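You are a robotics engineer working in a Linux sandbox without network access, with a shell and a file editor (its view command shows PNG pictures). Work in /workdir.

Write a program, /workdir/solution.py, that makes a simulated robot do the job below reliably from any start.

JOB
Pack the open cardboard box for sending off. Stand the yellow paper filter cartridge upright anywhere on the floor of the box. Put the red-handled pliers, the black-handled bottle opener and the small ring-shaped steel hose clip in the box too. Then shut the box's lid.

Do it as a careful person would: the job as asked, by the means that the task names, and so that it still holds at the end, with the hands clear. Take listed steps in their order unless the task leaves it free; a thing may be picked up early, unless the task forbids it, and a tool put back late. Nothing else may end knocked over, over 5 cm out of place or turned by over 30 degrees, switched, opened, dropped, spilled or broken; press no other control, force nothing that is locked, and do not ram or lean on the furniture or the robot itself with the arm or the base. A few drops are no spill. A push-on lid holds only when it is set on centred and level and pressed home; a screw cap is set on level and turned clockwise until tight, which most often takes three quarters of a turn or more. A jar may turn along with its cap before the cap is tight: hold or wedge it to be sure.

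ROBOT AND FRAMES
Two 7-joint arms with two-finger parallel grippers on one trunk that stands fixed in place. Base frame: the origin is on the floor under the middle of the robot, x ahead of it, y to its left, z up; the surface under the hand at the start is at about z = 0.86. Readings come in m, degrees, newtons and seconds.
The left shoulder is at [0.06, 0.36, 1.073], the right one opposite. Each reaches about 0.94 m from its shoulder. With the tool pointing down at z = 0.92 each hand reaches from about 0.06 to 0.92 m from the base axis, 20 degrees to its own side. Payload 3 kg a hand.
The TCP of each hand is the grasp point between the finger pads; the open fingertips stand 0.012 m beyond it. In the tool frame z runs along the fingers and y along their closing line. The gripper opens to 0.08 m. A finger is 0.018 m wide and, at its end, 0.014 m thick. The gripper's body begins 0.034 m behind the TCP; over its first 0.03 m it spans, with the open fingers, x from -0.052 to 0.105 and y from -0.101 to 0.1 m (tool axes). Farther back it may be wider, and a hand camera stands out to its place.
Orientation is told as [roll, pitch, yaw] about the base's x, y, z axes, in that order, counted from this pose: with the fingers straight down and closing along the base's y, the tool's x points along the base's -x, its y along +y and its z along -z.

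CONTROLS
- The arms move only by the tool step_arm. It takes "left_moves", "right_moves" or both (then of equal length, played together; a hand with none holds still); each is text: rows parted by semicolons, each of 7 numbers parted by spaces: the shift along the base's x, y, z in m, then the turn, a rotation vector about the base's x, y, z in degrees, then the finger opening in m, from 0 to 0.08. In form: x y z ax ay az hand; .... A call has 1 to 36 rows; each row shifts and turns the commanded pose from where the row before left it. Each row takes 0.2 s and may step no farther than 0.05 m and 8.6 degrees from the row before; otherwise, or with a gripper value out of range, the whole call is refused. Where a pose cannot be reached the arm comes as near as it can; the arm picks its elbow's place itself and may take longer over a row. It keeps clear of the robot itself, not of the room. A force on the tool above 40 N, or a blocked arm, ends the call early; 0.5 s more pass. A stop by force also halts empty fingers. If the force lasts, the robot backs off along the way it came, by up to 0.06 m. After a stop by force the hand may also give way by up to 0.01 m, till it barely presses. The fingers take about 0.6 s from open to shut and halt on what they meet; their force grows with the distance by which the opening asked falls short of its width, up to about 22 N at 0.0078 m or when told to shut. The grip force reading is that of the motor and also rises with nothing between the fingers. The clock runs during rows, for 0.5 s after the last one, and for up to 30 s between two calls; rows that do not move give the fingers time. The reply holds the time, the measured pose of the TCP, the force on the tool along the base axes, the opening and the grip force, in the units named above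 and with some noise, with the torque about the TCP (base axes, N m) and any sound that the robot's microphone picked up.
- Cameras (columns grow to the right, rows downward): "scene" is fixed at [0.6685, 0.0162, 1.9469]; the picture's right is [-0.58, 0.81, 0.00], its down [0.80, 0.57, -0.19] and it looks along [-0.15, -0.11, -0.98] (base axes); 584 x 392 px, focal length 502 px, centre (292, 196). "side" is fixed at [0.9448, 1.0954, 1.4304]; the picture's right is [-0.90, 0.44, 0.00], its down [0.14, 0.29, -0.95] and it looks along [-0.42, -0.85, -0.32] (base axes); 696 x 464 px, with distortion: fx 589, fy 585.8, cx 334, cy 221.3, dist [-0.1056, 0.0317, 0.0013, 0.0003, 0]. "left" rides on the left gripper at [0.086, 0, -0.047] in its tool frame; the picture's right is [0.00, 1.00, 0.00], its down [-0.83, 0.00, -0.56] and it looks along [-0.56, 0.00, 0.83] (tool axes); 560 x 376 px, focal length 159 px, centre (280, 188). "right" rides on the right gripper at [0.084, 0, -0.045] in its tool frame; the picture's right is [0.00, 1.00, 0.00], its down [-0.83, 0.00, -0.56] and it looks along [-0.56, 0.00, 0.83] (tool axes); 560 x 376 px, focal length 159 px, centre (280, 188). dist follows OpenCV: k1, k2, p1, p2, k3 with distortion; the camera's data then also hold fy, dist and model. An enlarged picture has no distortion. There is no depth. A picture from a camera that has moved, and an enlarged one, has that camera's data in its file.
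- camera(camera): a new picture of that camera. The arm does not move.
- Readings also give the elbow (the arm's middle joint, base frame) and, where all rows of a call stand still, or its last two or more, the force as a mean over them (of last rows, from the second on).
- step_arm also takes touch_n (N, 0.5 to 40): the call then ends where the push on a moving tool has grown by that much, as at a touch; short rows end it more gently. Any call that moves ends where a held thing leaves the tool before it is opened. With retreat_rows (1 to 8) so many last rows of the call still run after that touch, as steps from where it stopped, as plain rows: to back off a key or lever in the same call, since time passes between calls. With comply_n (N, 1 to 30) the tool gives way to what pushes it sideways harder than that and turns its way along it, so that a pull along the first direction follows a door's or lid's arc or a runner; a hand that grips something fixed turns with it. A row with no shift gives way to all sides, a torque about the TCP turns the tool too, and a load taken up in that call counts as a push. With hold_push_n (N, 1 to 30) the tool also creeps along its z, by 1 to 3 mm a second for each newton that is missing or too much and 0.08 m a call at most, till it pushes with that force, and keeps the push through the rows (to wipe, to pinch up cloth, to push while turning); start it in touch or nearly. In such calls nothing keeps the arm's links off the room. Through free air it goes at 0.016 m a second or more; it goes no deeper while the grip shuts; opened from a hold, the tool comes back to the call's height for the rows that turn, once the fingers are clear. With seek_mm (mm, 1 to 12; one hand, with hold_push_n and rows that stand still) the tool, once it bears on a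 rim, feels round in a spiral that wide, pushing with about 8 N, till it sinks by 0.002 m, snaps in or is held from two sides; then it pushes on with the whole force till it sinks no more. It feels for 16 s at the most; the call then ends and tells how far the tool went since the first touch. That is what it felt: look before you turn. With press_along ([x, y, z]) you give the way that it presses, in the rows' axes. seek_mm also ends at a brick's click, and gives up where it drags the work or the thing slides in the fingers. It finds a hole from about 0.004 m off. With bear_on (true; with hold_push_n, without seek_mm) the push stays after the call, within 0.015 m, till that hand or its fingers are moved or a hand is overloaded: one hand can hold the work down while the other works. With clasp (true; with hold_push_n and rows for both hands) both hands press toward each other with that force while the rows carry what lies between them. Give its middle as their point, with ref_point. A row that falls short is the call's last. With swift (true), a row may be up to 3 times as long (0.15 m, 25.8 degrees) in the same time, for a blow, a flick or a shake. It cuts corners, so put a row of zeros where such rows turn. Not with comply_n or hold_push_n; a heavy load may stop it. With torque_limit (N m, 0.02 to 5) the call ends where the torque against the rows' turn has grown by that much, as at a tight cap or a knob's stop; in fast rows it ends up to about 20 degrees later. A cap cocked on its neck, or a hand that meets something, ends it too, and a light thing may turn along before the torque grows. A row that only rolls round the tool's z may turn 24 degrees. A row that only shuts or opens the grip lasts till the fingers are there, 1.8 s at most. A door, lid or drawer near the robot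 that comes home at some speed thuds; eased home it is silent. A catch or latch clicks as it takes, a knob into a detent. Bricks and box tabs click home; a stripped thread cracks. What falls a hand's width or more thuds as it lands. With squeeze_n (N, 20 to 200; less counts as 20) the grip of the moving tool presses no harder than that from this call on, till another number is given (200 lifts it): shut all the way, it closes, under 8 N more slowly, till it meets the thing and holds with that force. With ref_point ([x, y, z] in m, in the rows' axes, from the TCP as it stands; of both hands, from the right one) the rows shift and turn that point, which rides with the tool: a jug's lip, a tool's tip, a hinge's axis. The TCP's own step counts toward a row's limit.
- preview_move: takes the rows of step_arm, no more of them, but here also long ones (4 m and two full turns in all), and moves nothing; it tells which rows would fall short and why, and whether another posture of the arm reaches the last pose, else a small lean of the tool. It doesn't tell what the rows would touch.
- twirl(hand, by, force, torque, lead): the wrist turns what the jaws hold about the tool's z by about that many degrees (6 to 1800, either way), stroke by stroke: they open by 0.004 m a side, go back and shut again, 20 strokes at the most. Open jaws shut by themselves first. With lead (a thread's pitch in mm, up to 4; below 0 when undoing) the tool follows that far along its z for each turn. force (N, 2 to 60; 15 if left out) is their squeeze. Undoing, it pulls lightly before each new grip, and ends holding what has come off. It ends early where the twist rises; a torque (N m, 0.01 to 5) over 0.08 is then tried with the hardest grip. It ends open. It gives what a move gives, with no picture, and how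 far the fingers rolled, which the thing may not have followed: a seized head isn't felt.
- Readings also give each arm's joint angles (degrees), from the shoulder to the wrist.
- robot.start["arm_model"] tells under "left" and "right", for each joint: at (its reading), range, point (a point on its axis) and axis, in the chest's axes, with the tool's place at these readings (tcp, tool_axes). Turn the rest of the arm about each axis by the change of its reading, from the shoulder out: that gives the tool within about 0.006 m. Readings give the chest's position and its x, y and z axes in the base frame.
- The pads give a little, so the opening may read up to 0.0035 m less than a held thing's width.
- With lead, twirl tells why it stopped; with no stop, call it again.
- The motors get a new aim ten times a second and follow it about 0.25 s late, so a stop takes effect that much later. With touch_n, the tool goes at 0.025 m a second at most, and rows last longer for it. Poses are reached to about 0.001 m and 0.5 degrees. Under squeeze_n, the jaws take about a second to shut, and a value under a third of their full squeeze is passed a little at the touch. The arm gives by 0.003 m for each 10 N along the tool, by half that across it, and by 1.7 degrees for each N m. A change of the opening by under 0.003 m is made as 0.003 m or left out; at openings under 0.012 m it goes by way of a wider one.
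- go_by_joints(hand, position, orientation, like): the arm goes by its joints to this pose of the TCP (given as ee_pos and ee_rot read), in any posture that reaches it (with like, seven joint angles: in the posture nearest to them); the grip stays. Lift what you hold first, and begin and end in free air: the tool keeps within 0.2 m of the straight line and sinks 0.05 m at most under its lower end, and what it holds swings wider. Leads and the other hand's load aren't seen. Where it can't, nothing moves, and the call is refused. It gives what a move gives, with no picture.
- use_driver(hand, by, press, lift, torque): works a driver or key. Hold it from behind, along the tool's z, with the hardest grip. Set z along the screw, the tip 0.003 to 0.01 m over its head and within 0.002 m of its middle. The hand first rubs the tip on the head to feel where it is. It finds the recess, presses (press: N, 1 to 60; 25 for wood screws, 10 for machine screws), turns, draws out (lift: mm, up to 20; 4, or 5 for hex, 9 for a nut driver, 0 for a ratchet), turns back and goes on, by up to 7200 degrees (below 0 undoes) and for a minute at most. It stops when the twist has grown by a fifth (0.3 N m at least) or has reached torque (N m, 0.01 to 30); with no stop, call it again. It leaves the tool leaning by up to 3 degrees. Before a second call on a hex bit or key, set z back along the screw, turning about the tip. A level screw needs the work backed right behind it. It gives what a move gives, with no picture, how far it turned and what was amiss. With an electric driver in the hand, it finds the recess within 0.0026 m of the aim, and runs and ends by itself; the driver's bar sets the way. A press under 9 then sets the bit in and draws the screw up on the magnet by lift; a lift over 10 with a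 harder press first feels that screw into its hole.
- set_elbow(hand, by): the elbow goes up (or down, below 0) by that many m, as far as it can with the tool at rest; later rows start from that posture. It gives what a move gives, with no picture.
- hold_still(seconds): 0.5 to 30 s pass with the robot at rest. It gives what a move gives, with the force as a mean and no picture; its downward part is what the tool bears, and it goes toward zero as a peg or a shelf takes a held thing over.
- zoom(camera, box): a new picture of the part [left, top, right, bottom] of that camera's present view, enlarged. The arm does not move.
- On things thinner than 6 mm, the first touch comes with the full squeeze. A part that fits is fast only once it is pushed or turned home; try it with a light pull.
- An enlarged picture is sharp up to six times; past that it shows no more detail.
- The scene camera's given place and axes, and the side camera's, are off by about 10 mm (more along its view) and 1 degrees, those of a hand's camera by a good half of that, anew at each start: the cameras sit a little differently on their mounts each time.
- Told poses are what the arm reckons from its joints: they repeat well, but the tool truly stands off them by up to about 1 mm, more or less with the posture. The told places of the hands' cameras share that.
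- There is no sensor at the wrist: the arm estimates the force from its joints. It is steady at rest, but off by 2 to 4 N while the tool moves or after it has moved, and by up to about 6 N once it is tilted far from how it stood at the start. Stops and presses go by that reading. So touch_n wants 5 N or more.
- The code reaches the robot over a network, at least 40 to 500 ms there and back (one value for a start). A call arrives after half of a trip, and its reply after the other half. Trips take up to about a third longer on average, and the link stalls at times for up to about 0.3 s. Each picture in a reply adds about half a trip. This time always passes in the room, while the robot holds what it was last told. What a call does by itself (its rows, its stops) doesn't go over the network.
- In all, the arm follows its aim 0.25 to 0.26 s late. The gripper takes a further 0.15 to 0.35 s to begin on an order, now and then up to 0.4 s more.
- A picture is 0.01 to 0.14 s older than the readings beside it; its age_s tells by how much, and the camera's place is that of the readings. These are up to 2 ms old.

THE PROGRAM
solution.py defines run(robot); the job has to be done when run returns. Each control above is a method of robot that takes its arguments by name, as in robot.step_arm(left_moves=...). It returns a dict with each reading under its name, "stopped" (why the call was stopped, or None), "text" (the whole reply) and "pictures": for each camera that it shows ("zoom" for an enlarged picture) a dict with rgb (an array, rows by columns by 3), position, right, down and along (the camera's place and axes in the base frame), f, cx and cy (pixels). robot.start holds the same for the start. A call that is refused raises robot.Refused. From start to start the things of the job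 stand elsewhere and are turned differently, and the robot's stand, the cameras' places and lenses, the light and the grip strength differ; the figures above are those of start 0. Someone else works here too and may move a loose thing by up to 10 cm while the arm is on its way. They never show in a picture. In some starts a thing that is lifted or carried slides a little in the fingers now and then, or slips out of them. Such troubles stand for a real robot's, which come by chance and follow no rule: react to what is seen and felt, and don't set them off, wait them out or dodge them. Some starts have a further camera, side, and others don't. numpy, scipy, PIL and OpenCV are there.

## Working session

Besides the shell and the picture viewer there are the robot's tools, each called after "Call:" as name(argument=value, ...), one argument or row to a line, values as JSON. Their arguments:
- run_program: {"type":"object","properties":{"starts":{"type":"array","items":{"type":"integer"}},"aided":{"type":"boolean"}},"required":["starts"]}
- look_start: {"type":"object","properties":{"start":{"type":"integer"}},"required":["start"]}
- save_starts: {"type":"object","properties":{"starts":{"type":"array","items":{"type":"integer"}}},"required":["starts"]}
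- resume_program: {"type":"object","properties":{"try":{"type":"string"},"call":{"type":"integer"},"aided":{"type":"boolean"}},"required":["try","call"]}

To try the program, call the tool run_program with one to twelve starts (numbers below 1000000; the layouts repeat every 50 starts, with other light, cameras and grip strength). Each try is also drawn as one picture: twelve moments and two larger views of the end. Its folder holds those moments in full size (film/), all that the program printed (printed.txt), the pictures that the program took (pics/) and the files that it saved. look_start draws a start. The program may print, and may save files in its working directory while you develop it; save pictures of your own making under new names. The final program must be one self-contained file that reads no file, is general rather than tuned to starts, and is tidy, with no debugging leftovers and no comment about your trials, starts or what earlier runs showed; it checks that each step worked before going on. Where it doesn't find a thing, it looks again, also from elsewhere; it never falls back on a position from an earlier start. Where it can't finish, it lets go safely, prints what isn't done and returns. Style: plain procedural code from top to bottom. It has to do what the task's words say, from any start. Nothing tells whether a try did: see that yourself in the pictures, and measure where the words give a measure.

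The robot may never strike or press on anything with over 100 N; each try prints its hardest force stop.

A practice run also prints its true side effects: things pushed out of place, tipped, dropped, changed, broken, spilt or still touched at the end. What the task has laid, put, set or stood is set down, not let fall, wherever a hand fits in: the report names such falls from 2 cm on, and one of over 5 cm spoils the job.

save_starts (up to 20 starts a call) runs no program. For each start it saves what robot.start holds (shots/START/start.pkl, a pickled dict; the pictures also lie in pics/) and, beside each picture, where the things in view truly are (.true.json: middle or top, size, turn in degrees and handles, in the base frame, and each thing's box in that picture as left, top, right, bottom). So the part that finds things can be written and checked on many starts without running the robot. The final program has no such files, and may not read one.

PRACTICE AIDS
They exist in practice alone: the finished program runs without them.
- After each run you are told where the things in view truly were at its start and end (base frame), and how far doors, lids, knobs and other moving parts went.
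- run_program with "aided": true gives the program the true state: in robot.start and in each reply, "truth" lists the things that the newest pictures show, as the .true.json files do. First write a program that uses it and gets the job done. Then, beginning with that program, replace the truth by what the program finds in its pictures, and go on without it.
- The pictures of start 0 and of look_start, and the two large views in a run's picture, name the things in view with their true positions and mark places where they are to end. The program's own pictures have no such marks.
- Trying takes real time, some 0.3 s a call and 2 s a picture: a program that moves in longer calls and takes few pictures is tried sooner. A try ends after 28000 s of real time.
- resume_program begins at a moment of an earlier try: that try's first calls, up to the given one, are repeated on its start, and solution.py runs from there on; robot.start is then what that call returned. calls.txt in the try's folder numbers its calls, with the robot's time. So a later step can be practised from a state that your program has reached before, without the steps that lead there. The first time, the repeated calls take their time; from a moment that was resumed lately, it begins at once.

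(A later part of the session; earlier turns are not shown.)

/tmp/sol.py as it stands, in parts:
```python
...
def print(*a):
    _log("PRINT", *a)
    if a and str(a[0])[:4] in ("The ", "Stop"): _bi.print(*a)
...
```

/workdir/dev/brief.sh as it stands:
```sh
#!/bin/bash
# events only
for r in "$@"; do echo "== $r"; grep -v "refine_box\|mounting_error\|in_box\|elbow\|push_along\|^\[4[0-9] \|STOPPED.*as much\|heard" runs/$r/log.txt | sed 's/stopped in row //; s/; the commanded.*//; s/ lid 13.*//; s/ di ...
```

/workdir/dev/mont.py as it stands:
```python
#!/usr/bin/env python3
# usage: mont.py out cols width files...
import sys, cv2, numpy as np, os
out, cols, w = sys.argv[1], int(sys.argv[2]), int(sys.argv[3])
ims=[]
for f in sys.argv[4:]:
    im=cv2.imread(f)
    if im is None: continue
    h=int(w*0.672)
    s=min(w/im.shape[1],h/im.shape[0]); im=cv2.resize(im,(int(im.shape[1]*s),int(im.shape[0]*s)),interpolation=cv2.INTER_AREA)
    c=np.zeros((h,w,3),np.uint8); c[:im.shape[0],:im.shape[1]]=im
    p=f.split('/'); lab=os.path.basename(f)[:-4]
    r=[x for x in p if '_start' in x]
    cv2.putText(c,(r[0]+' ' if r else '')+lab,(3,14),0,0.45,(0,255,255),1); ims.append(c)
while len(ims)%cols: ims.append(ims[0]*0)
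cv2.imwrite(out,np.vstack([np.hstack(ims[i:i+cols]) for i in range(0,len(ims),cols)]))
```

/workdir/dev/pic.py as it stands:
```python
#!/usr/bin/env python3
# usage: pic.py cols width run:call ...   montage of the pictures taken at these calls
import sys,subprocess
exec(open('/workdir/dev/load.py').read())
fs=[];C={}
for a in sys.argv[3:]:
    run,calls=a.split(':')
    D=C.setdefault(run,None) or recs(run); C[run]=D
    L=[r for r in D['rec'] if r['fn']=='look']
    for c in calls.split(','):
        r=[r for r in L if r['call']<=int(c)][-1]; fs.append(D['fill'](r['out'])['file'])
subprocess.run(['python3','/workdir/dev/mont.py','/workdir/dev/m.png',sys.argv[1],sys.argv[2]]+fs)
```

Call:
run_program(
  starts=[9,6,7,2,10,11],
  aided=true,
)

```text
start 9: the program ran to its end; ended at 801 s after 501 calls; force stops 0; side effects: none; picture: runs/014_start9/film.png
truly, at the start (base frame, m): new filter element middle [0.704, -0.096, 0.885], turned -176.0 degrees; cardboard box top [0.596, -0.276, 0.862], turned 15.0 degrees; pliers middle [0.65, 0.399, 0.868], turned 100.0 degrees; bottle opener middle [0.708, 0.133, 0.872], turned 169.0 degrees; hose clip middle [0.551, -0.118, 0.866], turned -7.0 degrees; cardboard box lid middle [0.567, -0.163, 0.977], turned to 130.1 degrees (shut 0.0, open 170.0); cardboard box tuck flap middle [0.555, -0.126, 1.048], turned to 59.0 degrees (shut 0.0, open 100.0); cardboard box front flap middle [0.614, -0.347, 0.89], turned to 0.0 degrees (shut 0.0, open 88.0); cardboard box middle [0.596, -0.276, 0.891], turned 15.0 degrees; breaker bar head middle [0.826, 0.112, 0.866], turned to -0.0 degrees (shut 0.0, open 90.0)
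truly, at the end (base frame, m): new filter element middle [0.529, -0.267, 0.887], turned 19.0 degrees; pliers middle [0.594, -0.277, 0.87], turned -132.0 degrees; bottle opener middle [0.649, -0.288, 0.876], turned -145.0 degrees; hose clip middle [0.609, -0.28, 0.886], turned 44.0 degrees; cardboard box lid middle [0.596, -0.274, 0.924], turned to -0.0 degrees (shut 0.0, open 170.0)
truly, parts that move: cardboard box lid turns from 0 (shut) to 170 (open) degrees: 130.1 at the start, -0 to 130.5 on the way, -0 at the end; cardboard box tuck flap turns from 0 (shut) to 100 (open) degrees: 59 at the start, 59 to 100 on the way, 100 at the end; cardboard box front flap turns from 0 (shut) to 88 (open) degrees: 0 at the start, 0 to 0 on the way, -0 at the end; breaker bar head turns from 0 (shut) to 90 (open) degrees: -0 at the start, -0 to -0 on the way, -0 at the end; ratchet drive square turns from 0 (shut) to 360 (open) degrees: -0 at the start, -0 to -0 on the way, -0 at the end; ratchet reversing dial turns from -25 (shut) to 25 (open) degrees: 25 at the start, 25 to 25 on the way, 25 at the end; bit ratchet drive socket turns from 0 (shut) to 360 (open) degrees: 0 at the start, 0 to 0 on the way, 0 at the end
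The box is packed and shut.

start 6: the program ran to its end; ended at 398 s after 286 calls; force stops 1, the hardest at 40 N; side effects: none; picture: runs/014_start6/film.png
truly, at the start (base frame, m): new filter element middle [0.59, 0.073, 0.885], turned -155.0 degrees; cardboard box top [0.631, -0.296, 0.862], turned -104.0 degrees; pliers middle [0.497, 0.3, 0.868], turned -169.0 degrees; bottle opener middle [0.666, 0.143, 0.872], turned -85.0 degrees; hose clip middle [0.505, -0.019, 0.866], turned 171.0 degrees; cardboard box lid middle [0.744, -0.324, 0.977], turned to 130.1 degrees (shut 0.0, open 170.0); cardboard box tuck flap middle [0.782, -0.331, 1.048], turned to 59.0 degrees (shut 0.0, open 100.0); cardboard box front flap middle [0.56, -0.279, 0.89], turned to 0.0 degrees (shut 0.0, open 88.0); breaker bar middle [0.775, 0.096, 0.867], turned 89.0 degrees; breaker bar head middle [0.776, 0.161, 0.866], turned to -0.0 degrees (shut 0.0, open 90.0); long extension bar middle [0.785, 0.104, 0.866], turned -174.0 degrees; medium extension bar middle [0.795, 0.125, 0.866], turned 163.0 degrees; ratchet middle [0.804, 0.119, 0.871], turned -89.0 degrees; socket tin middle [0.798, 0.1, 0.869], turned -90.0 degrees; short extension bar middle [0.793, 0.043, 0.867], turned 4.0 degrees; 11 mm socket middle [0.821, 0.136, 0.873], turned -55.0 degrees
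truly, at the end (base frame, m): new filter element middle [0.638, -0.36, 0.887], turned 117.0 degrees; cardboard box top [0.631, -0.296, 0.862], turned -104.0 degrees; pliers middle [0.618, -0.286, 0.87], turned -135.0 degrees; bottle opener middle [0.611, -0.249, 0.875], turned -127.0 degrees; hose clip middle [0.655, -0.271, 0.881], turned 90.0 degrees; cardboard box lid middle [0.633, -0.297, 0.924], turned to -0.0 degrees (shut 0.0, open 170.0)
truly, parts that move: cardboard box lid turns from 0 (shut) to 170 (open) degrees: 130.1 at the start, -0 to 130.3 on the way, -0 at the end; cardboard box tuck flap turns from 0 (shut) to 100 (open) degrees: 59 at the start, 59 to 100 on the way, 100 at the end; cardboard box front flap turns from 0 (shut) to 88 (open) degrees: 0 at the start, 0 to 0 on the way, -0 at the end; breaker bar head turns from 0 (shut) to 90 (open) degrees: -0 at the start, -0 to -0 on the way, -0 at the end; ratchet drive square turns from 0 (shut) to 360 (open) degrees: -0 at the start, -0 to -0 on the way, -0 at the end; bit ratchet drive socket turns from 0 (shut) to 360 (open) degrees: 0 at the start, 0 to 0 on the way, 0 at the end
The box is packed and shut.

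start 7: the program ran to its end; ended at 617 s after 380 calls; force stops 0; side effects: none; picture: runs/014_start7/film.png
truly, at the start (base frame, m): new filter element middle [0.546, 0.138, 0.885], turned -108.0 degrees; cardboard box top [0.597, -0.27, 0.862], turned -4.0 degrees; pliers middle [0.49, 0.357, 0.868], turned 108.0 degrees; bottle opener middle [0.592, 0.383, 0.872], turned 84.0 degrees; hose clip middle [0.657, 0.187, 0.866], turned 105.0 degrees; cardboard box lid middle [0.605, -0.154, 0.977], turned to 130.1 degrees (shut 0.0, open 170.0); cardboard box tuck flap middle [0.607, -0.115, 1.048], turned to 59.0 degrees (shut 0.0, open 100.0); cardboard box front flap middle [0.592, -0.343, 0.89], turned to 0.0 degrees (shut 0.0, open 88.0); cardboard box middle [0.597, -0.27, 0.891], turned -4.0 degrees; breaker bar head middle [0.776, 0.211, 0.866], turned to -0.0 degrees (shut 0.0, open 90.0); breaker bar middle [0.775, 0.146, 0.867], turned 89.0 degrees; long extension bar middle [0.785, 0.154, 0.866], turned -174.0 degrees; medium extension bar middle [0.795, 0.175, 0.866], turned 163.0 degrees; ratchet middle [0.804, 0.169, 0.871], turned -89.0 degrees; ratchet reversing dial middle [0.811, 0.124, 0.875], turned to 25.0 degrees (shut -25.0, open 25.0); socket tin middle [0.798, 0.15, 0.869], turned -90.0 degrees
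truly, at the end (base frame, m): new filter element middle [0.538, -0.245, 0.887], turned -91.0 degrees; cardboard box top [0.598, -0.27, 0.862], turned -4.0 degrees; pliers middle [0.601, -0.285, 0.87], turned -152.0 degrees; bottle opener middle [0.641, -0.3, 0.876], turned -163.0 degrees; hose clip middle [0.624, -0.263, 0.882], turned 0.0 degrees; cardboard box lid middle [0.603, -0.193, 0.993], turned to 94.6 degrees (shut 0.0, open 170.0); cardboard box tuck flap middle [0.601, -0.206, 1.061], turned to 100.0 degrees (shut 0.0, open 100.0)
truly, parts that move: cardboard box lid turns from 0 (shut) to 170 (open) degrees: 130.1 at the start, 94.6 to 130.2 on the way, 94.6 at the end; cardboard box tuck flap turns from 0 (shut) to 100 (open) degrees: 59 at the start, 59 to 100 on the way, 100 at the end; cardboard box front flap turns from 0 (shut) to 88 (open) degrees: 0 at the start, 0 to 0 on the way, -0 at the end; breaker bar head turns from 0 (shut) to 90 (open) degrees: -0 at the start, -0 to -0 on the way, -0 at the end; ratchet reversing dial turns from -25 (shut) to 25 (open) degrees: 25 at the start, 25 to 25 on the way, 25 at the end; ratchet drive square turns from 0 (shut) to 360 (open) degrees: -0 at the start, -0 to -0 on the way, -0 at the end; bit ratchet drive socket turns from 0 (shut) to 360 (open) degrees: 0 at the start, 0 to 0 on the way, 0 at the end
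The box is packed and shut.

start 2: the program ran to its end; ended at 576 s after 335 calls; force stops 0; side effects: none; picture: runs/014_start2/film.png
truly, at the start (base frame, m): new filter element middle [0.479, 0.069, 0.885], turned 36.0 degrees; cardboard box top [0.576, -0.176, 0.862], turned 94.0 degrees; pliers middle [0.496, 0.298, 0.868], turned -138.0 degrees; bottle opener middle [0.66, 0.134, 0.872], turned 137.0 degrees; hose clip middle [0.668, 0.023, 0.866], turned 94.0 degrees; cardboard box lid middle [0.46, -0.185, 0.977], turned to 130.1 degrees (shut 0.0, open 170.0); cardboard box tuck flap middle [0.422, -0.19, 1.048], turned to 59.0 degrees (shut 0.0, open 100.0); cardboard box middle [0.576, -0.176, 0.891], turned 94.0 degrees; cardboard box front flap middle [0.649, -0.17, 0.89], turned to 0.0 degrees (shut 0.0, open 88.0)
truly, at the end (base frame, m): new filter element middle [0.557, -0.24, 0.887], turned -14.0 degrees; cardboard box top [0.577, -0.176, 0.862], turned 94.0 degrees; pliers middle [0.578, -0.179, 0.87], turned -53.0 degrees; bottle opener middle [0.601, -0.133, 0.876], turned -63.0 degrees; hose clip middle [0.579, -0.136, 0.883], turned -174.0 degrees; cardboard box lid middle [0.575, -0.176, 0.924], turned to -0.0 degrees (shut 0.0, open 170.0)
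truly, parts that move: cardboard box lid turns from 0 (shut) to 170 (open) degrees: 130.1 at the start, -0 to 130.3 on the way, -0 at the end; cardboard box tuck flap turns from 0 (shut) to 100 (open) degrees: 59 at the start, 59 to 100 on the way, 100 at the end; cardboard box front flap turns from 0 (shut) to 88 (open) degrees: 0 at the start, 0 to 0 on the way, 0 at the end; breaker bar head turns from 0 (shut) to 90 (open) degrees: -0 at the start, -0 to -0 on the way, -0 at the end; ratchet drive square turns from 0 (shut) to 360 (open) degrees: -0 at the start, -0 to -0 on the way, -0 at the end; bit ratchet drive socket turns from 0 (shut) to 360 (open) degrees: 0 at the start, 0 to 0 on the way, 0 at the end; ratchet reversing dial turns from -25 (shut) to 25 (open) degrees: 25 at the start, 25 to 25 on the way, 25 at the end
The box is packed and shut.

start 10: the program ran to its end; ended at 434 s after 225 calls; force stops 0; side effects: none; picture: runs/014_start10/film.png
truly, at the start (base frame, m): new filter element middle [0.577, 0.11, 0.885], turned -143.0 degrees; cardboard box top [0.609, -0.143, 0.862], turned -179.0 degrees; pliers middle [0.508, 0.317, 0.868], turned 83.0 degrees; bottle opener middle [0.691, 0.092, 0.872], turned 99.0 degrees; hose clip middle [0.471, 0.032, 0.866], turned -88.0 degrees; cardboard box lid middle [0.611, -0.259, 0.977], turned to 130.1 degrees (shut 0.0, open 170.0); cardboard box tuck flap middle [0.613, -0.298, 1.048], turned to 59.0 degrees (shut 0.0, open 100.0); parts tray middle [0.75, 0.335, 0.87], turned -94.0 degrees; cardboard box middle [0.609, -0.143, 0.891], turned -179.0 degrees; 13 mm socket middle [0.82, 0.12, 0.873], turned -82.0 degrees; 12 mm socket middle [0.821, 0.102, 0.873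], turned -65.0 degrees; cardboard box front flap middle [0.608, -0.07, 0.89], turned to 0.0 degrees (shut 0.0, open 88.0); long extension bar middle [0.785, 0.054, 0.866], turned -174.0 degrees; medium extension bar middle [0.795, 0.075, 0.866], turned 163.0 degrees; 11 mm socket middle [0.821, 0.086, 0.873], turned -55.0 degrees; ratchet middle [0.804, 0.069, 0.871], turned -89.0 degrees
truly, at the end (base frame, m): new filter element middle [0.549, -0.165, 0.887], turned -157.0 degrees; cardboard box top [0.609, -0.143, 0.862], turned -179.0 degrees; pliers middle [0.614, -0.128, 0.87], turned 149.0 degrees; bottle opener middle [0.647, -0.11, 0.875], turned 161.0 degrees; hose clip middle [0.64, -0.156, 0.882], turned 38.0 degrees; cardboard box lid middle [0.609, -0.145, 0.924], turned to -0.0 degrees (shut 0.0, open 170.0)
truly, parts that move: cardboard box lid turns from 0 (shut) to 170 (open) degrees: 130.1 at the start, -0 to 130.5 on the way, -0 at the end; cardboard box tuck flap turns from 0 (shut) to 100 (open) degrees: 59 at the start, 59 to 100 on the way, 100 at the end; cardboard box front flap turns from 0 (shut) to 88 (open) degrees: 0 at the start, 0 to 0 on the way, 0 at the end; breaker bar head turns from 0 (shut) to 90 (open) degrees: -0 at the start, -0 to -0 on the way, -0 at the end; ratchet drive square turns from 0 (shut) to 360 (open) degrees: -0 at the start, -0 to -0 on the way, -0 at the end; bit ratchet drive socket turns from 0 (shut) to 360 (open) degrees: 0 at the start, 0 to 0 on the way, 0 at the end
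The box is packed and shut.

start 11: the program ran to its end; ended at 383 s after 236 calls; force stops 0; side effects: none; picture: runs/014_start11/film.png
truly, at the start (base frame, m): new filter element middle [0.616, 0.071, 0.885], turned 54.0 degrees; cardboard box top [0.55, -0.18, 0.862], turned -77.0 degrees; pliers middle [0.567, 0.359, 0.868], turned 162.0 degrees; bottle opener middle [0.669, 0.232, 0.872], turned 145.0 degrees; hose clip middle [0.698, 0.021, 0.866], turned -38.0 degrees; cardboard box lid middle [0.663, -0.153, 0.977], turned to 130.1 degrees (shut 0.0, open 170.0); cardboard box tuck flap middle [0.7, -0.142, 1.048], turned to 59.0 degrees (shut 0.0, open 100.0); cardboard box front flap middle [0.479, -0.197, 0.89], turned to -0.0 degrees (shut 0.0, open 88.0); cardboard box middle [0.55, -0.18, 0.891], turned -77.0 degrees
truly, at the end (base frame, m): new filter element middle [0.556, -0.115, 0.887], turned 8.0 degrees; cardboard box top [0.55, -0.18, 0.862], turned -77.0 degrees; pliers middle [0.549, -0.18, 0.87], turned 136.0 degrees; bottle opener middle [0.529, -0.223, 0.876], turned 126.0 degrees; hose clip middle [0.57, -0.202, 0.882], turned 92.0 degrees; cardboard box lid middle [0.552, -0.18, 0.924], turned to -0.0 degrees (shut 0.0, open 170.0)
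truly, parts that move: cardboard box lid turns from 0 (shut) to 170 (open) degrees: 130.1 at the start, -0 to 130.3 on the way, -0 at the end; cardboard box tuck flap turns from 0 (shut) to 100 (open) degrees: 59 at the start, 59 to 100 on the way, 100 at the end; cardboard box front flap turns from 0 (shut) to 88 (open) degrees: -0 at the start, -0 to -0 on the way, 0 at the end; breaker bar head turns from 0 (shut) to 90 (open) degrees: -0 at the start, -0 to -0 on the way, -0 at the end; ratchet drive square turns from 0 (shut) to 360 (open) degrees: -0 at the start, -0 to -0 on the way, -0 at the end; bit ratchet drive socket turns from 0 (shut) to 360 (open) degrees: 0 at the start, 0 to 0 on the way, 0 at the end
The box is packed and shut.
```

```bash
cd /workdir; tail -22 runs/014_start7/log.txt | cut -c1-220; dev/brief.sh 014_start6
```

```text
[304 492s] close_look clip 0.87 err [ 0.5 -0.6] 4 tilt 0
[307 497s] close_look clip 0.80 err [ 1.1 -0.7] 3 tilt 0
[307 497s] approach clip right direct True cost 0.8 lean 0 open 0.079
[317 519s] refine_box box 0.965 lid 129.5 flap 60 err [-0.4  0. ] -0.3 true lid 130.2 flap 59.0 front 0.0 at 0.597 -0.27 -4.0
[326 530s] release f[-61  21  25]/-87/t0 p[  9 -21   8]/-148/t179 o[ 45 -26  14]/-159/t20 c[27 14 20]/-86/t1 lid 130.2 flap 59.0 front 0.0
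[329 534s] refine_box box 0.937 lid 129.5 flap 60 err [-0.8  0. ] -0.4 true lid 130.2 flap 59.0 front 0.0 at 0.597 -0.27 -4.0
[329 534s] in_box filter 1.00 err [-1.4  0.7] 0 tilt 0
[329 534s] in_box pliers 0.70 err [-9.3 13.2] 0 tilt 179
[329 534s] in_box opener 0.66 err [-0.8  0.4] -3 tilt 20
[329 534s] in_box clip 1.00 err [  3.7 -24.4] 10 tilt 1
[335 545s] refine_box box 0.966 lid 129.6 flap 60 err [-0.9  1.3] -0.1 true lid 130.2 flap 59.0 front 0.0 at 0.597 -0.27 -4.0
[343 559s] push_along None [0.0003 0.1065 1.066 ] f[-61  21  25]/-87/t0 p[  9 -21   8]/-148/t179 o[ 45 -27  14]/-159/t20 c[27 14 20]/-86/t1 lid 100.8 flap 59.0 front 0.0
[349 569s] refine_box box 0.963 lid 100.5 flap 63 err [-0.9  1.3] -0.1 true lid 100.8 flap 59.0 front 0.0 at 0.597 -0.27 -4.0
[355 578s] STOPPED stopped in row 12 (right hand): the force on the tool changed by as much as was asked; the commanded pose now lies on the row's line, as far along as 
[357 580s] push_along stopped in row 12 (right hand): the force on the tool change [0.0002 0.0642 1.0744] f[-61  21  25]/-87/t0 p[  9 -21   8]/-148/t179 o[ 45 -27  14]/-159/t20 c[27 14 20]/-86/t1 lid 102.9 flap 100.0 fro
[363 591s] refine_box box 0.816 lid 86.3 flap 100 err [-1.   0.4] 0.0 true lid 102.9 flap 100.0 front 0.0 at 0.597 -0.27 -4.0
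[369 598s] STOPPED stopped in row 6 (right hand): the force on the tool changed by as much as was asked; the commanded pose now lies on the row's line, as far along as t
[371 601s] push_along stopped in row 6 (right hand): the force on the tool changed [0.0013 0.0693 1.0751] f[-62  21  25]/-87/t0 p[  8 -22   8]/-148/t179 o[ 45 -27  14]/-159/t20 c[26 14 20]/-86/t1 lid 94.6 flap 100.0 fron
[377 611s] refine_box box 0.861 lid 0.0 flap 100 err [-1.8  0.2] -0.1 true lid 94.6 flap 100.0 front -0.0 at 0.598 -0.27 -4.0
[377 611s] PRINT The box is packed and shut.
[380 617s] elbow right [-0.039, -0.3817, 1.3833] [-0.0239, -0.3479, 1.3879] 
[380 617s] END f[-62  21  25]/-87/t0 p[  8 -22   8]/-148/t179 o[ 45 -27  14]/-159/t20 c[26 14 20]/-86/t1 lid 94.6 flap 100.0 front -0.0 real 973
== 014_start6
[55 87s] close_look filter 0.94 err [-0.4  0.5] 0 tilt 0
[58 90s] close_look filter 0.96 err [0.4 1. ] 0 tilt 0
[58 90s] approach filter right True cost 0.3 lean 0 open 0.078
[75 113s] release f[60 22 25]/-139/t0
[90 129s] close_look pliers 0.92 err [ 0.2 -0.5] 0 tilt 1
[93 132s] close_look pliers 0.90 err [ 1.  -0.7] 0 tilt 1
[93 132s] approach pliers left False cost 2.7 lean 0 open 0.080
[109 154s] release f[60 22 25]/-139/t0
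[114 165s] close_look pliers 0.91 err [10.1 20.2] -9 tilt 1
[117 168s] close_look pliers 0.83 err [-0.5  0.6] 0 tilt 1
[122 173s] on_bench pliers 0.79 err [-0.2  0.7] 0 tilt 1
[125 176s] close_look pliers 0.93 err [-0.7 -0.8] 0 tilt 1
[128 179s] close_look pliers 0.92 err [-0.3  0.2] 0 tilt 1
[128 179s] approach pliers right True cost 2.5 lean 0 open 0.080
[143 198s] STOPPED 1 (right hand): the force on the tool passed its limit at 40 N (the readings are from after the stop)
[145 200s] release f[60 22 25]/-139/t0 p[-2 -8  8]/-31/t1
[160 217s] close_look opener 0.76 err [-3.3  0.5] 2 tilt 0
[163 220s] close_look opener 0.67 err [-5.  -0.1] 4 tilt 0
[163 220s] approach opener left False cost 3.0 lean 0 open 0.055
[179 238s] release f[60 22 25]/-139/t0 p[-2 -8  8]/-31/t1
[184 250s] close_look opener 0.69 err [-1.9  0.1] -0 tilt 0
[187 253s] close_look opener 0.73 err [-1.9 -0.3] -0 tilt 0
[187 253s] approach opener right True cost 1.5 lean 0 open 0.055
[204 275s] release f[60 22 25]/-139/t0 p[-2 -8  8]/-31/t1 o[-41 -31  13]/-23/t36
[210 286s] close_look clip 0.84 err [0.3 0.1] 2 tilt 0
[213 290s] close_look clip 0.82 err [ 0.3 -0.4] 4 tilt 0
[213 290s] approach clip right True cost 0.5 lean 0 open 0.079
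[230 313s] release f[60 22 25]/-139/t0 p[-2 -8  8]/-31/t1 o[-41 -31  13]/-23/t36 c[-29  12  19]/104/t8
[283 394s] PRINT The box is packed and shut.
[286 398s] END f[60 22 25]/-139/t0 p[-2 -8  8]/-31/t1 o[-41 -31  13]/-23/t36 c[-29  12  19]/104/t8 lid -0.0 flap 100.0 front 
```

```bash
cd /workdir; dev/brief.sh 014_start9 014_start7
```

```text
== 014_start9
[65 113s] close_look filter 0.96 err [ 0.5 -2.4] 0 tilt 0
[68 116s] close_look filter 0.95 err [ 0.4 -2.9] 0 tilt 0
[68 116s] approach filter left False cost 2.4 lean 38 open 0.078
[73 124s] STOPPED 6 (left hand): the held thing left the tool
[73 124s]   held filter off [ -4   2 -63] yaw -0 tilt 0 op 0.0379 F 0.0 z 0.962
[73 124s] PRINT the filter slipped out of the fingers
[80 136s] on_bench filter 0.74 err [-0.4  0.7] -0 tilt 0
[83 143s] close_look filter 0.76 err [-1.4  0.9] -0 tilt 0
[86 146s] close_look filter 0.85 err [-1.9 -1.6] -0 tilt 0
[86 146s] approach filter right True cost 0.4 lean 25 open 0.078
[93 162s]   held filter off [-2  0 -5] yaw 0 tilt 2 op 0.0432 F 23.3 z 1.150
[95 165s]   held filter off [-2  0 -5] yaw 0 tilt 1 op 0.043 F 23.0 z 1.010
[98 168s]   held filter off [-1  0 -6] yaw 0 tilt 1 op 0.043 F 22.8 z 0.978
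[100 171s]   held filter off [-1  0 -5] yaw 0 tilt 1 op 0.043 F 22.8 z 0.920
[102 173s]   held filter off [-1  0 -5] yaw 0 tilt 1 op 0.0432 F 22.9 z 0.915
[105 177s] release f[-63  25  25]/5/t0
[120 197s] close_look pliers 0.93 err [0.6 0.4] -0 tilt 1
[123 200s] close_look pliers 0.91 err [0.7 0.9] 0 tilt 1
[128 207s] on_bench pliers 0.86 err [ 0.  -0.5] -0 tilt 1
[138 218s] close_look pliers 0.94 err [ 1.1 -0.4] -0 tilt 1
[141 222s] close_look pliers 0.92 err [0.9 0.7] -0 tilt 1
[141 222s] approach pliers left False cost 2.5 lean 0 open 0.080
[158 248s] release f[-63  25  25]/5/t0
[163 260s] close_look pliers 0.92 err [-1.5  1.2] -1 tilt 1
[166 264s] close_look pliers 0.91 err [-1.9  1.3] -0 tilt 1
[166 264s] approach pliers right True cost 1.1 lean 0 open 0.080
[185 294s] release f[-63  25  25]/5/t0 p[ 2 -7  8]/-145/t1
[200 313s] close_look opener 0.64 err [-0.9 -0.5] -1 tilt 0
[203 317s] close_look opener 0.73 err [-1.6 -1.5] -3 tilt 0
[203 317s] approach opener left False cost 3.0 lean 0 open 0.055
[219 337s] release f[-63  25  25]/5/t0 p[ 2 -7  8]/-145/t1
[224 350s] close_look opener 0.80 err [-1.9  0.1] -0 tilt 0
[227 354s] close_look opener 0.80 err [-2.  -0.7] -1 tilt 0
[227 354s] approach opener right True cost 1.5 lean 0 open 0.055
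[246 384s] release f[-63  25  25]/5/t0 p[ 2 -7  8]/-145/t1 o[ 47 -23  14]/-159/t20
[262 407s] close_look clip 0.68 err [-1.1  1.2] 19 tilt 0
[265 411s] close_look clip 0.48 err [-1.8  2.4] -13 tilt 0
[265 411s] approach clip left False cost 3.2 lean 28 open 0.079
[281 436s] release f[-63  25  25]/5/t0 p[ 2 -7  8]/-145/t1 o[ 47 -23  14]/-159/t20
[286 451s] close_look clip 0.79 err [-1.3 -2.4] 6 tilt 0
[289 455s] close_look clip 0.71 err [-2.1 -3.1] 5 tilt 0
[289 455s] approach clip right True cost 1.1 lean 0 open 0.079
[294 463s] STOPPED 5 (right hand): the held thing left the tool
[294 463s]   held clip off [ 21  -3 -62] yaw -0 tilt 0 op 0.0342 F 0.0 z 0.937
[294 463s] PRINT the clip slipped out of the fingers
[302 477s] on_bench clip 0.84 err [-1.5 -0.7] 5 tilt 0
[307 494s] close_look clip 0.80 err [-1.8 -2.7] 2 tilt 0
[310 498s] close_look clip 0.71 err [-2.  -3.4] -0 tilt 0
[310 498s] approach clip right True cost 1.2 lean 0 open 0.079
[329 532s] release f[-63  25  25]/5/t0 p[ 2 -7  8]/-145/t1 o[ 48 -24  14]/-159/t19 c[ 8 -2 24]/-61/t13
[335 541s] on_bench clip 0.00 err [  4.1 -44.2] -164 tilt 13
[449 698s] PRINT the clip went into the box and is nowhere on the bench, so it must lie covered
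[499 796s] PRINT The box is packed and shut.
[501 801s] END f[-64  25  25]/5/t0 p[ 1 -7  8]/-146/t1 o[ 48 -24  14]/-159/t18 c[ 8 -2 24]/-60/t13 lid -0.0 flap 100.0 front 
== 014_start7
[55 94s] close_look filter 0.95 err [-0.5  1.5] 0 tilt 0
[58 97s] close_look filter 0.96 err [-0.5  1.3] 0 tilt 0
[58 97s] approach filter right True cost 0.3 lean 0 open 0.078
[65 109s] STOPPED 18 (right hand): the held thing left the tool
[65 109s]   held filter off [  -5  -15 -246] yaw -0 tilt 0 op 0.0377 F 0.2 z 1.150
[65 109s] PRINT the filter slipped out of the fingers
[70 119s] on_bench filter 0.75 err [ 0.1 -0.3] 0 tilt 0
[75 133s] close_look filter 0.95 err [-0.6  1.5] 0 tilt 0
[78 136s] close_look filter 0.96 err [-0.4  1.8] 0 tilt 0
[78 136s] approach filter right True cost 0.3 lean 0 open 0.078
[97 165s] release f[-62  21  25]/-87/t0
[112 185s] close_look pliers 0.92 err [-0.1  0.5] 0 tilt 1
[115 189s] close_look pliers 0.93 err [-0.5 -9.8] -13 tilt 1
[121 200s] on_bench pliers 0.87 err [ -1.6 -11.2] -13 tilt 1
[131 215s] close_look pliers 0.92 err [ -1.1 -10.5] -13 tilt 1
[134 222s] close_look pliers 0.91 err [ -1.  -10.9] -13 tilt 1
[134 222s] approach pliers left False cost 2.6 lean 0 open 0.080
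[139 233s]   held pliers off [ 5  0 -1] yaw -1 tilt 2 op 0.0495 F 13.2 z 0.946
[141 240s]   held pliers off [ 4  0 -1] yaw 0 tilt 1 op 0.0495 F 12.9 z 0.946
[143 241s]   held pliers off [4 0 0] yaw 0 tilt 1 op 0.0495 F 12.5 z 0.945
[145 243s] STOPPED 3 (left hand): the held thing left the tool
[145 243s]   held pliers off [ 14  74 -49] yaw -16 tilt 177 op 0.0433 F 0.1 z 0.926
[145 243s] PRINT the pliers slipped out of the fingers
[150 247s] on_bench pliers 0.75 err [-5.2 16.9] -1 tilt 179
[161 262s] close_look pliers 0.93 err [-5.2 14.6] -0 tilt 179
[164 265s] close_look pliers 0.90 err [-5.  14.4] -0 tilt 179
[164 265s] approach pliers left False cost 4.3 lean 0 open 0.080
[169 272s]   held pliers off [ 0 16 -1] yaw -1 tilt 179 op 0.0485 F 13.0 z 0.948
[171 276s]   held pliers off [-1 16 -1] yaw -1 tilt 179 op 0.0485 F 13.0 z 0.945
[173 278s]   held pliers off [-1 16 -1] yaw -0 tilt 178 op 0.0485 F 12.6 z 0.946
[175 281s]   held pliers off [-1 15 -1] yaw -0 tilt 173 op 0.0484 F 12.8 z 0.888
[177 283s]   held pliers off [-2 16 -2] yaw 0 tilt 179 op 0.0484 F 13.1 z 0.878
[180 287s] release f[-62  21  25]/-87/t0
[185 299s] close_look pliers 0.91 err [-16.1   0.3] -0 tilt 179
[188 302s] close_look pliers 0.91 err [-16.1   0.7] 0 tilt 179
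[188 302s] approach pliers right True cost 1.1 lean 0 open 0.080
[193 310s]   held pliers off [ 0 16 -1] yaw -1 tilt 179 op 0.0486 F 13.3 z 0.946
[195 318s]   held pliers off [-1 16 -1] yaw 0 tilt 173 op 0.0484 F 12.8 z 1.119
[197 322s]   held pliers off [-1 16 -1] yaw -0 tilt 172 op 0.0484 F 12.7 z 0.996
[200 324s]   held pliers off [-2 15 -1] yaw -0 tilt 172 op 0.0484 F 12.9 z 0.967
[202 328s]   held pliers off [ 0 15  0] yaw -0 tilt 172 op 0.0484 F 12.3 z 0.909
[204 330s]   held pliers off [-1 16 -1] yaw -0 tilt 172 op 0.0484 F 12.6 z 0.896
[207 333s] release f[-61  21  25]/-87/t0 p[  9 -21   8]/-148/t179
[223 357s] close_look opener 0.81 err [-1.5 -0.1] -2 tilt 0
[226 360s] close_look opener 0.81 err [-1.3  0.6] -2 tilt 0
[226 360s] approach opener left False cost 3.1 lean 0 open 0.055
[242 384s] release f[-61  21  25]/-87/t0 p[  9 -21   8]/-148/t179
[249 401s] close_look opener 0.76 err [-1.6 -0.1] -0 tilt 0
[252 404s] close_look opener 0.78 err [-1.6  0.4] -0 tilt 0
[252 404s] approach opener right True cost 1.6 lean 0 open 0.055
[261 424s]   held opener off [-4  0  0] yaw 1 tilt 5 op 0.019 F 20.8 z 0.997
[264 427s]   held opener off [-4  0  0] yaw -0 tilt 5 op 0.019 F 20.9 z 0.967
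[266 430s]   held opener off [-4  0  0] yaw -0 tilt 5 op 0.019 F 21.6 z 0.908
[268 432s]   held opener off [-4  0  0] yaw -0 tilt 5 op 0.019 F 21.0 z 0.896
[271 436s] release f[-61  21  25]/-87/t0 p[  9 -21   8]/-148/t179 o[ 45 -26  14]/-159/t20
[286 458s] close_look clip 0.84 err [-0.  -0.9] 10 tilt 0
[289 462s] close_look clip 0.74 err [-1.  -0.9] -2 tilt 0
[289 462s] approach clip left False cost 2.0 lean 0 open 0.079
[296 473s] STOPPED 5 (left hand): the held thing left the tool
[296 473s]   held clip off [-28 -14 -70] yaw 0 tilt 0 op 0.0306 F 0.1 z 0.945
[296 473s] PRINT the clip slipped out of the fingers
[299 476s] on_bench clip 0.83 err [-0.7 -0.6] 4 tilt 0
[304 492s] close_look clip 0.87 err [ 0.5 -0.6] 4 tilt 0
[307 497s] close_look clip 0.80 err [ 1.1 -0.7] 3 tilt 0
[307 497s] approach clip right True cost 0.8 lean 0 open 0.079
[326 530s] release f[-61  21  25]/-87/t0 p[  9 -21   8]/-148/t179 o[ 45 -26  14]/-159/t20 c[27 14 20]/-86/t1
[377 611s] PRINT The box is packed and shut.
[380 617s] END f[-62  21  25]/-87/t0 p[  8 -22   8]/-148/t179 o[ 45 -27  14]/-159/t20 c[26 14 20]/-86/t1 lid 94.6 flap 100.0 
```

```bash
cd /workdir; python3 dev/pic.py 3 600 014_start7:346,349,360,363,374,377; cp dev/m.png dev/m1.png
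cat > dev/tr.py <<'E'
import pickle,sys,numpy as np
np.set_printoptions(suppress=True,linewidth=200,precision=4)
D=pickle.load(open(f'/workdir/runs/{sys.argv[1]}/rec.pkl','rb')); h=sys.argv[2]
for c,r in D['track']:
    if int(sys.argv[3])<=c<=int(sys.argv[4]): print(c,r['time_s'],r[h+'_ee_pos'],r[h+'_ee_rot'],'F',r[h+'_contact_force'],'T',r[h+'_wrist_torque'],'op',r[h+'_opening'],r[h+'_grasp_force'],(r['stopped'] or '')[:50])
E
python3 dev/tr.py 014_start6 right 128 146; python3 dev/tr.py 014_start7 left 134 146; python3 dev/tr.py 014_start7 right 188 208
```

```text
130 182.4 [0.6312, -0.0878, 0.8756] [0.1, -0.2, 59.2] F [-0.5, -1.1, 0.9] T [0.04, -0.08, -0.02] op 0.0799 0.0 
131 184.1 [0.6313, -0.0879, 0.8757] [-0.3, 0.1, 59.2] F [-1.1, -0.9, 1.7] T [-0.03, -0.12, -0.06] op 0.0481 40.4 
133 185.9 [0.6312, -0.086, 0.9471] [0.4, 0.2, 58.7] F [-0.1, 0.1, -2.0] T [-0.14, -0.04, -0.11] op 0.0481 39.8 
135 190.4 [0.6182, -0.2942, 0.9962] [-6.4, 0.2, 46.3] F [-1.4, 0.5, -2.7] T [-0.09, -0.12, -0.04] op 0.0481 39.7 
138 192.2 [0.6199, -0.2938, 0.966] [-6.0, -0.3, 45.2] F [-1.6, -0.3, -1.3] T [-0.07, -0.09, 0.01] op 0.0481 39.2 
140 195.3 [0.62, -0.2936, 0.9088] [-6.5, 0.0, 45.3] F [-1.7, -1.0, -1.7] T [0.02, -0.1, -0.03] op 0.0481 39.1 
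142 197.0 [0.6204, -0.2933, 0.8967] [-5.8, 0.2, 45.7] F [-2.3, -0.6, 3.9] T [0.23, 0.22, 0.15] op 0.0481 39.4 
143 198.0 [0.6206, -0.2934, 0.8962] [-5.5, 0.0, 45.8] F [-0.1, -1.0, 1.6] T [-0.02, 0.02, -0.01] op 0.0481 0.0 stopped in row 1 (right hand): the force on the to
145 199.7 [0.6193, -0.2936, 0.9661] [-6.1, 0.1, 45.3] F [-1.1, 1.2, 1.1] T [-0.21, -0.04, -0.13] op 0.054 0.0 
136 228.3 [0.4797, 0.4176, 0.8763] [0.4, -0.1, -2.6] F [-1.1, -0.3, 0.3] T [-0.11, -0.12, 0.07] op 0.08 0.0 
137 230.8 [0.4797, 0.4178, 0.8765] [0.5, -0.2, -2.7] F [-1.3, 0.0, 0.2] T [-0.12, -0.15, 0.08] op 0.0493 20.9 
139 232.8 [0.4776, 0.4162, 0.9455] [-0.4, 0.3, -3.1] F [-0.7, 0.1, -3.5] T [-0.06, -0.08, -0.02] op 0.0495 13.2 
141 239.6 [0.628, 0.0581, 0.9458] [-0.3, -0.1, 29.9] F [-0.3, 0.0, -4.0] T [-0.03, -0.12, 0.02] op 0.0495 12.9 
143 240.9 [0.6282, 0.0579, 0.9453] [0.2, -0.1, 29.8] F [-0.5, -0.8, -3.5] T [0.07, -0.12, 0.02] op 0.0495 12.5 
145 242.6 [0.6273, 0.0579, 0.9261] [0.2, -0.1, 29.8] F [-0.2, 0.4, 0.7] T [-0.09, -0.01, 0.07] op 0.0433 0.1 stopped in row 3 (left hand): the held thing left 
190 305.6 [0.5097, 0.0881, 0.876] [0.1, 0.0, 90.2] F [0.7, 0.8, 0.3] T [-0.04, -0.02, 0.05] op 0.0798 0.0 
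191 307.8 [0.5097, 0.0881, 0.8763] [0.0, 0.0, 90.3] F [0.6, 0.6, 0.2] T [-0.02, -0.03, 0.01] op 0.0484 21.5 
193 309.8 [0.5114, 0.086, 0.9457] [0.1, 0.1, 89.7] F [-1.3, 1.9, -3.2] T [-0.13, -0.28, -0.21] op 0.0486 13.3 
195 318.4 [0.5877, -0.2522, 1.1195] [5.6, -0.5, 32.9] F [0.3, 0.0, -2.9] T [-0.1, 0.1, -0.06] op 0.0484 12.8 
197 321.9 [0.594, -0.2801, 0.9961] [5.9, 0.1, 28.1] F [-0.7, -0.1, -3.4] T [-0.03, -0.13, -0.09] op 0.0484 12.7 
200 324.1 [0.595, -0.2817, 0.9667] [6.4, -0.2, 28.1] F [-1.1, 0.1, -2.9] T [-0.11, -0.06, -0.04] op 0.0484 12.9 
202 327.5 [0.5949, -0.281, 0.9088] [6.0, -0.1, 28.1] F [-0.3, 0.8, -3.4] T [-0.09, -0.02, 0.0] op 0.0484 12.3 
204 329.6 [0.5953, -0.281, 0.8965] [6.0, -0.1, 28.2] F [-0.4, -0.5, -2.6] T [-0.01, 0.07, -0.09] op 0.0484 12.6 
205 331.2 [0.5954, -0.281, 0.8968] [6.2, 0.2, 28.1] F [-0.3, -0.2, -0.6] T [0.02, 0.06, -0.21] op 0.0544 0.0 
207 333.3 [0.5947, -0.281, 0.9659] [6.2, -0.3, 28.1] F [0.4, -0.2, -0.2] T [-0.02, -0.02, -0.28] op 0.0544 0.0 
```

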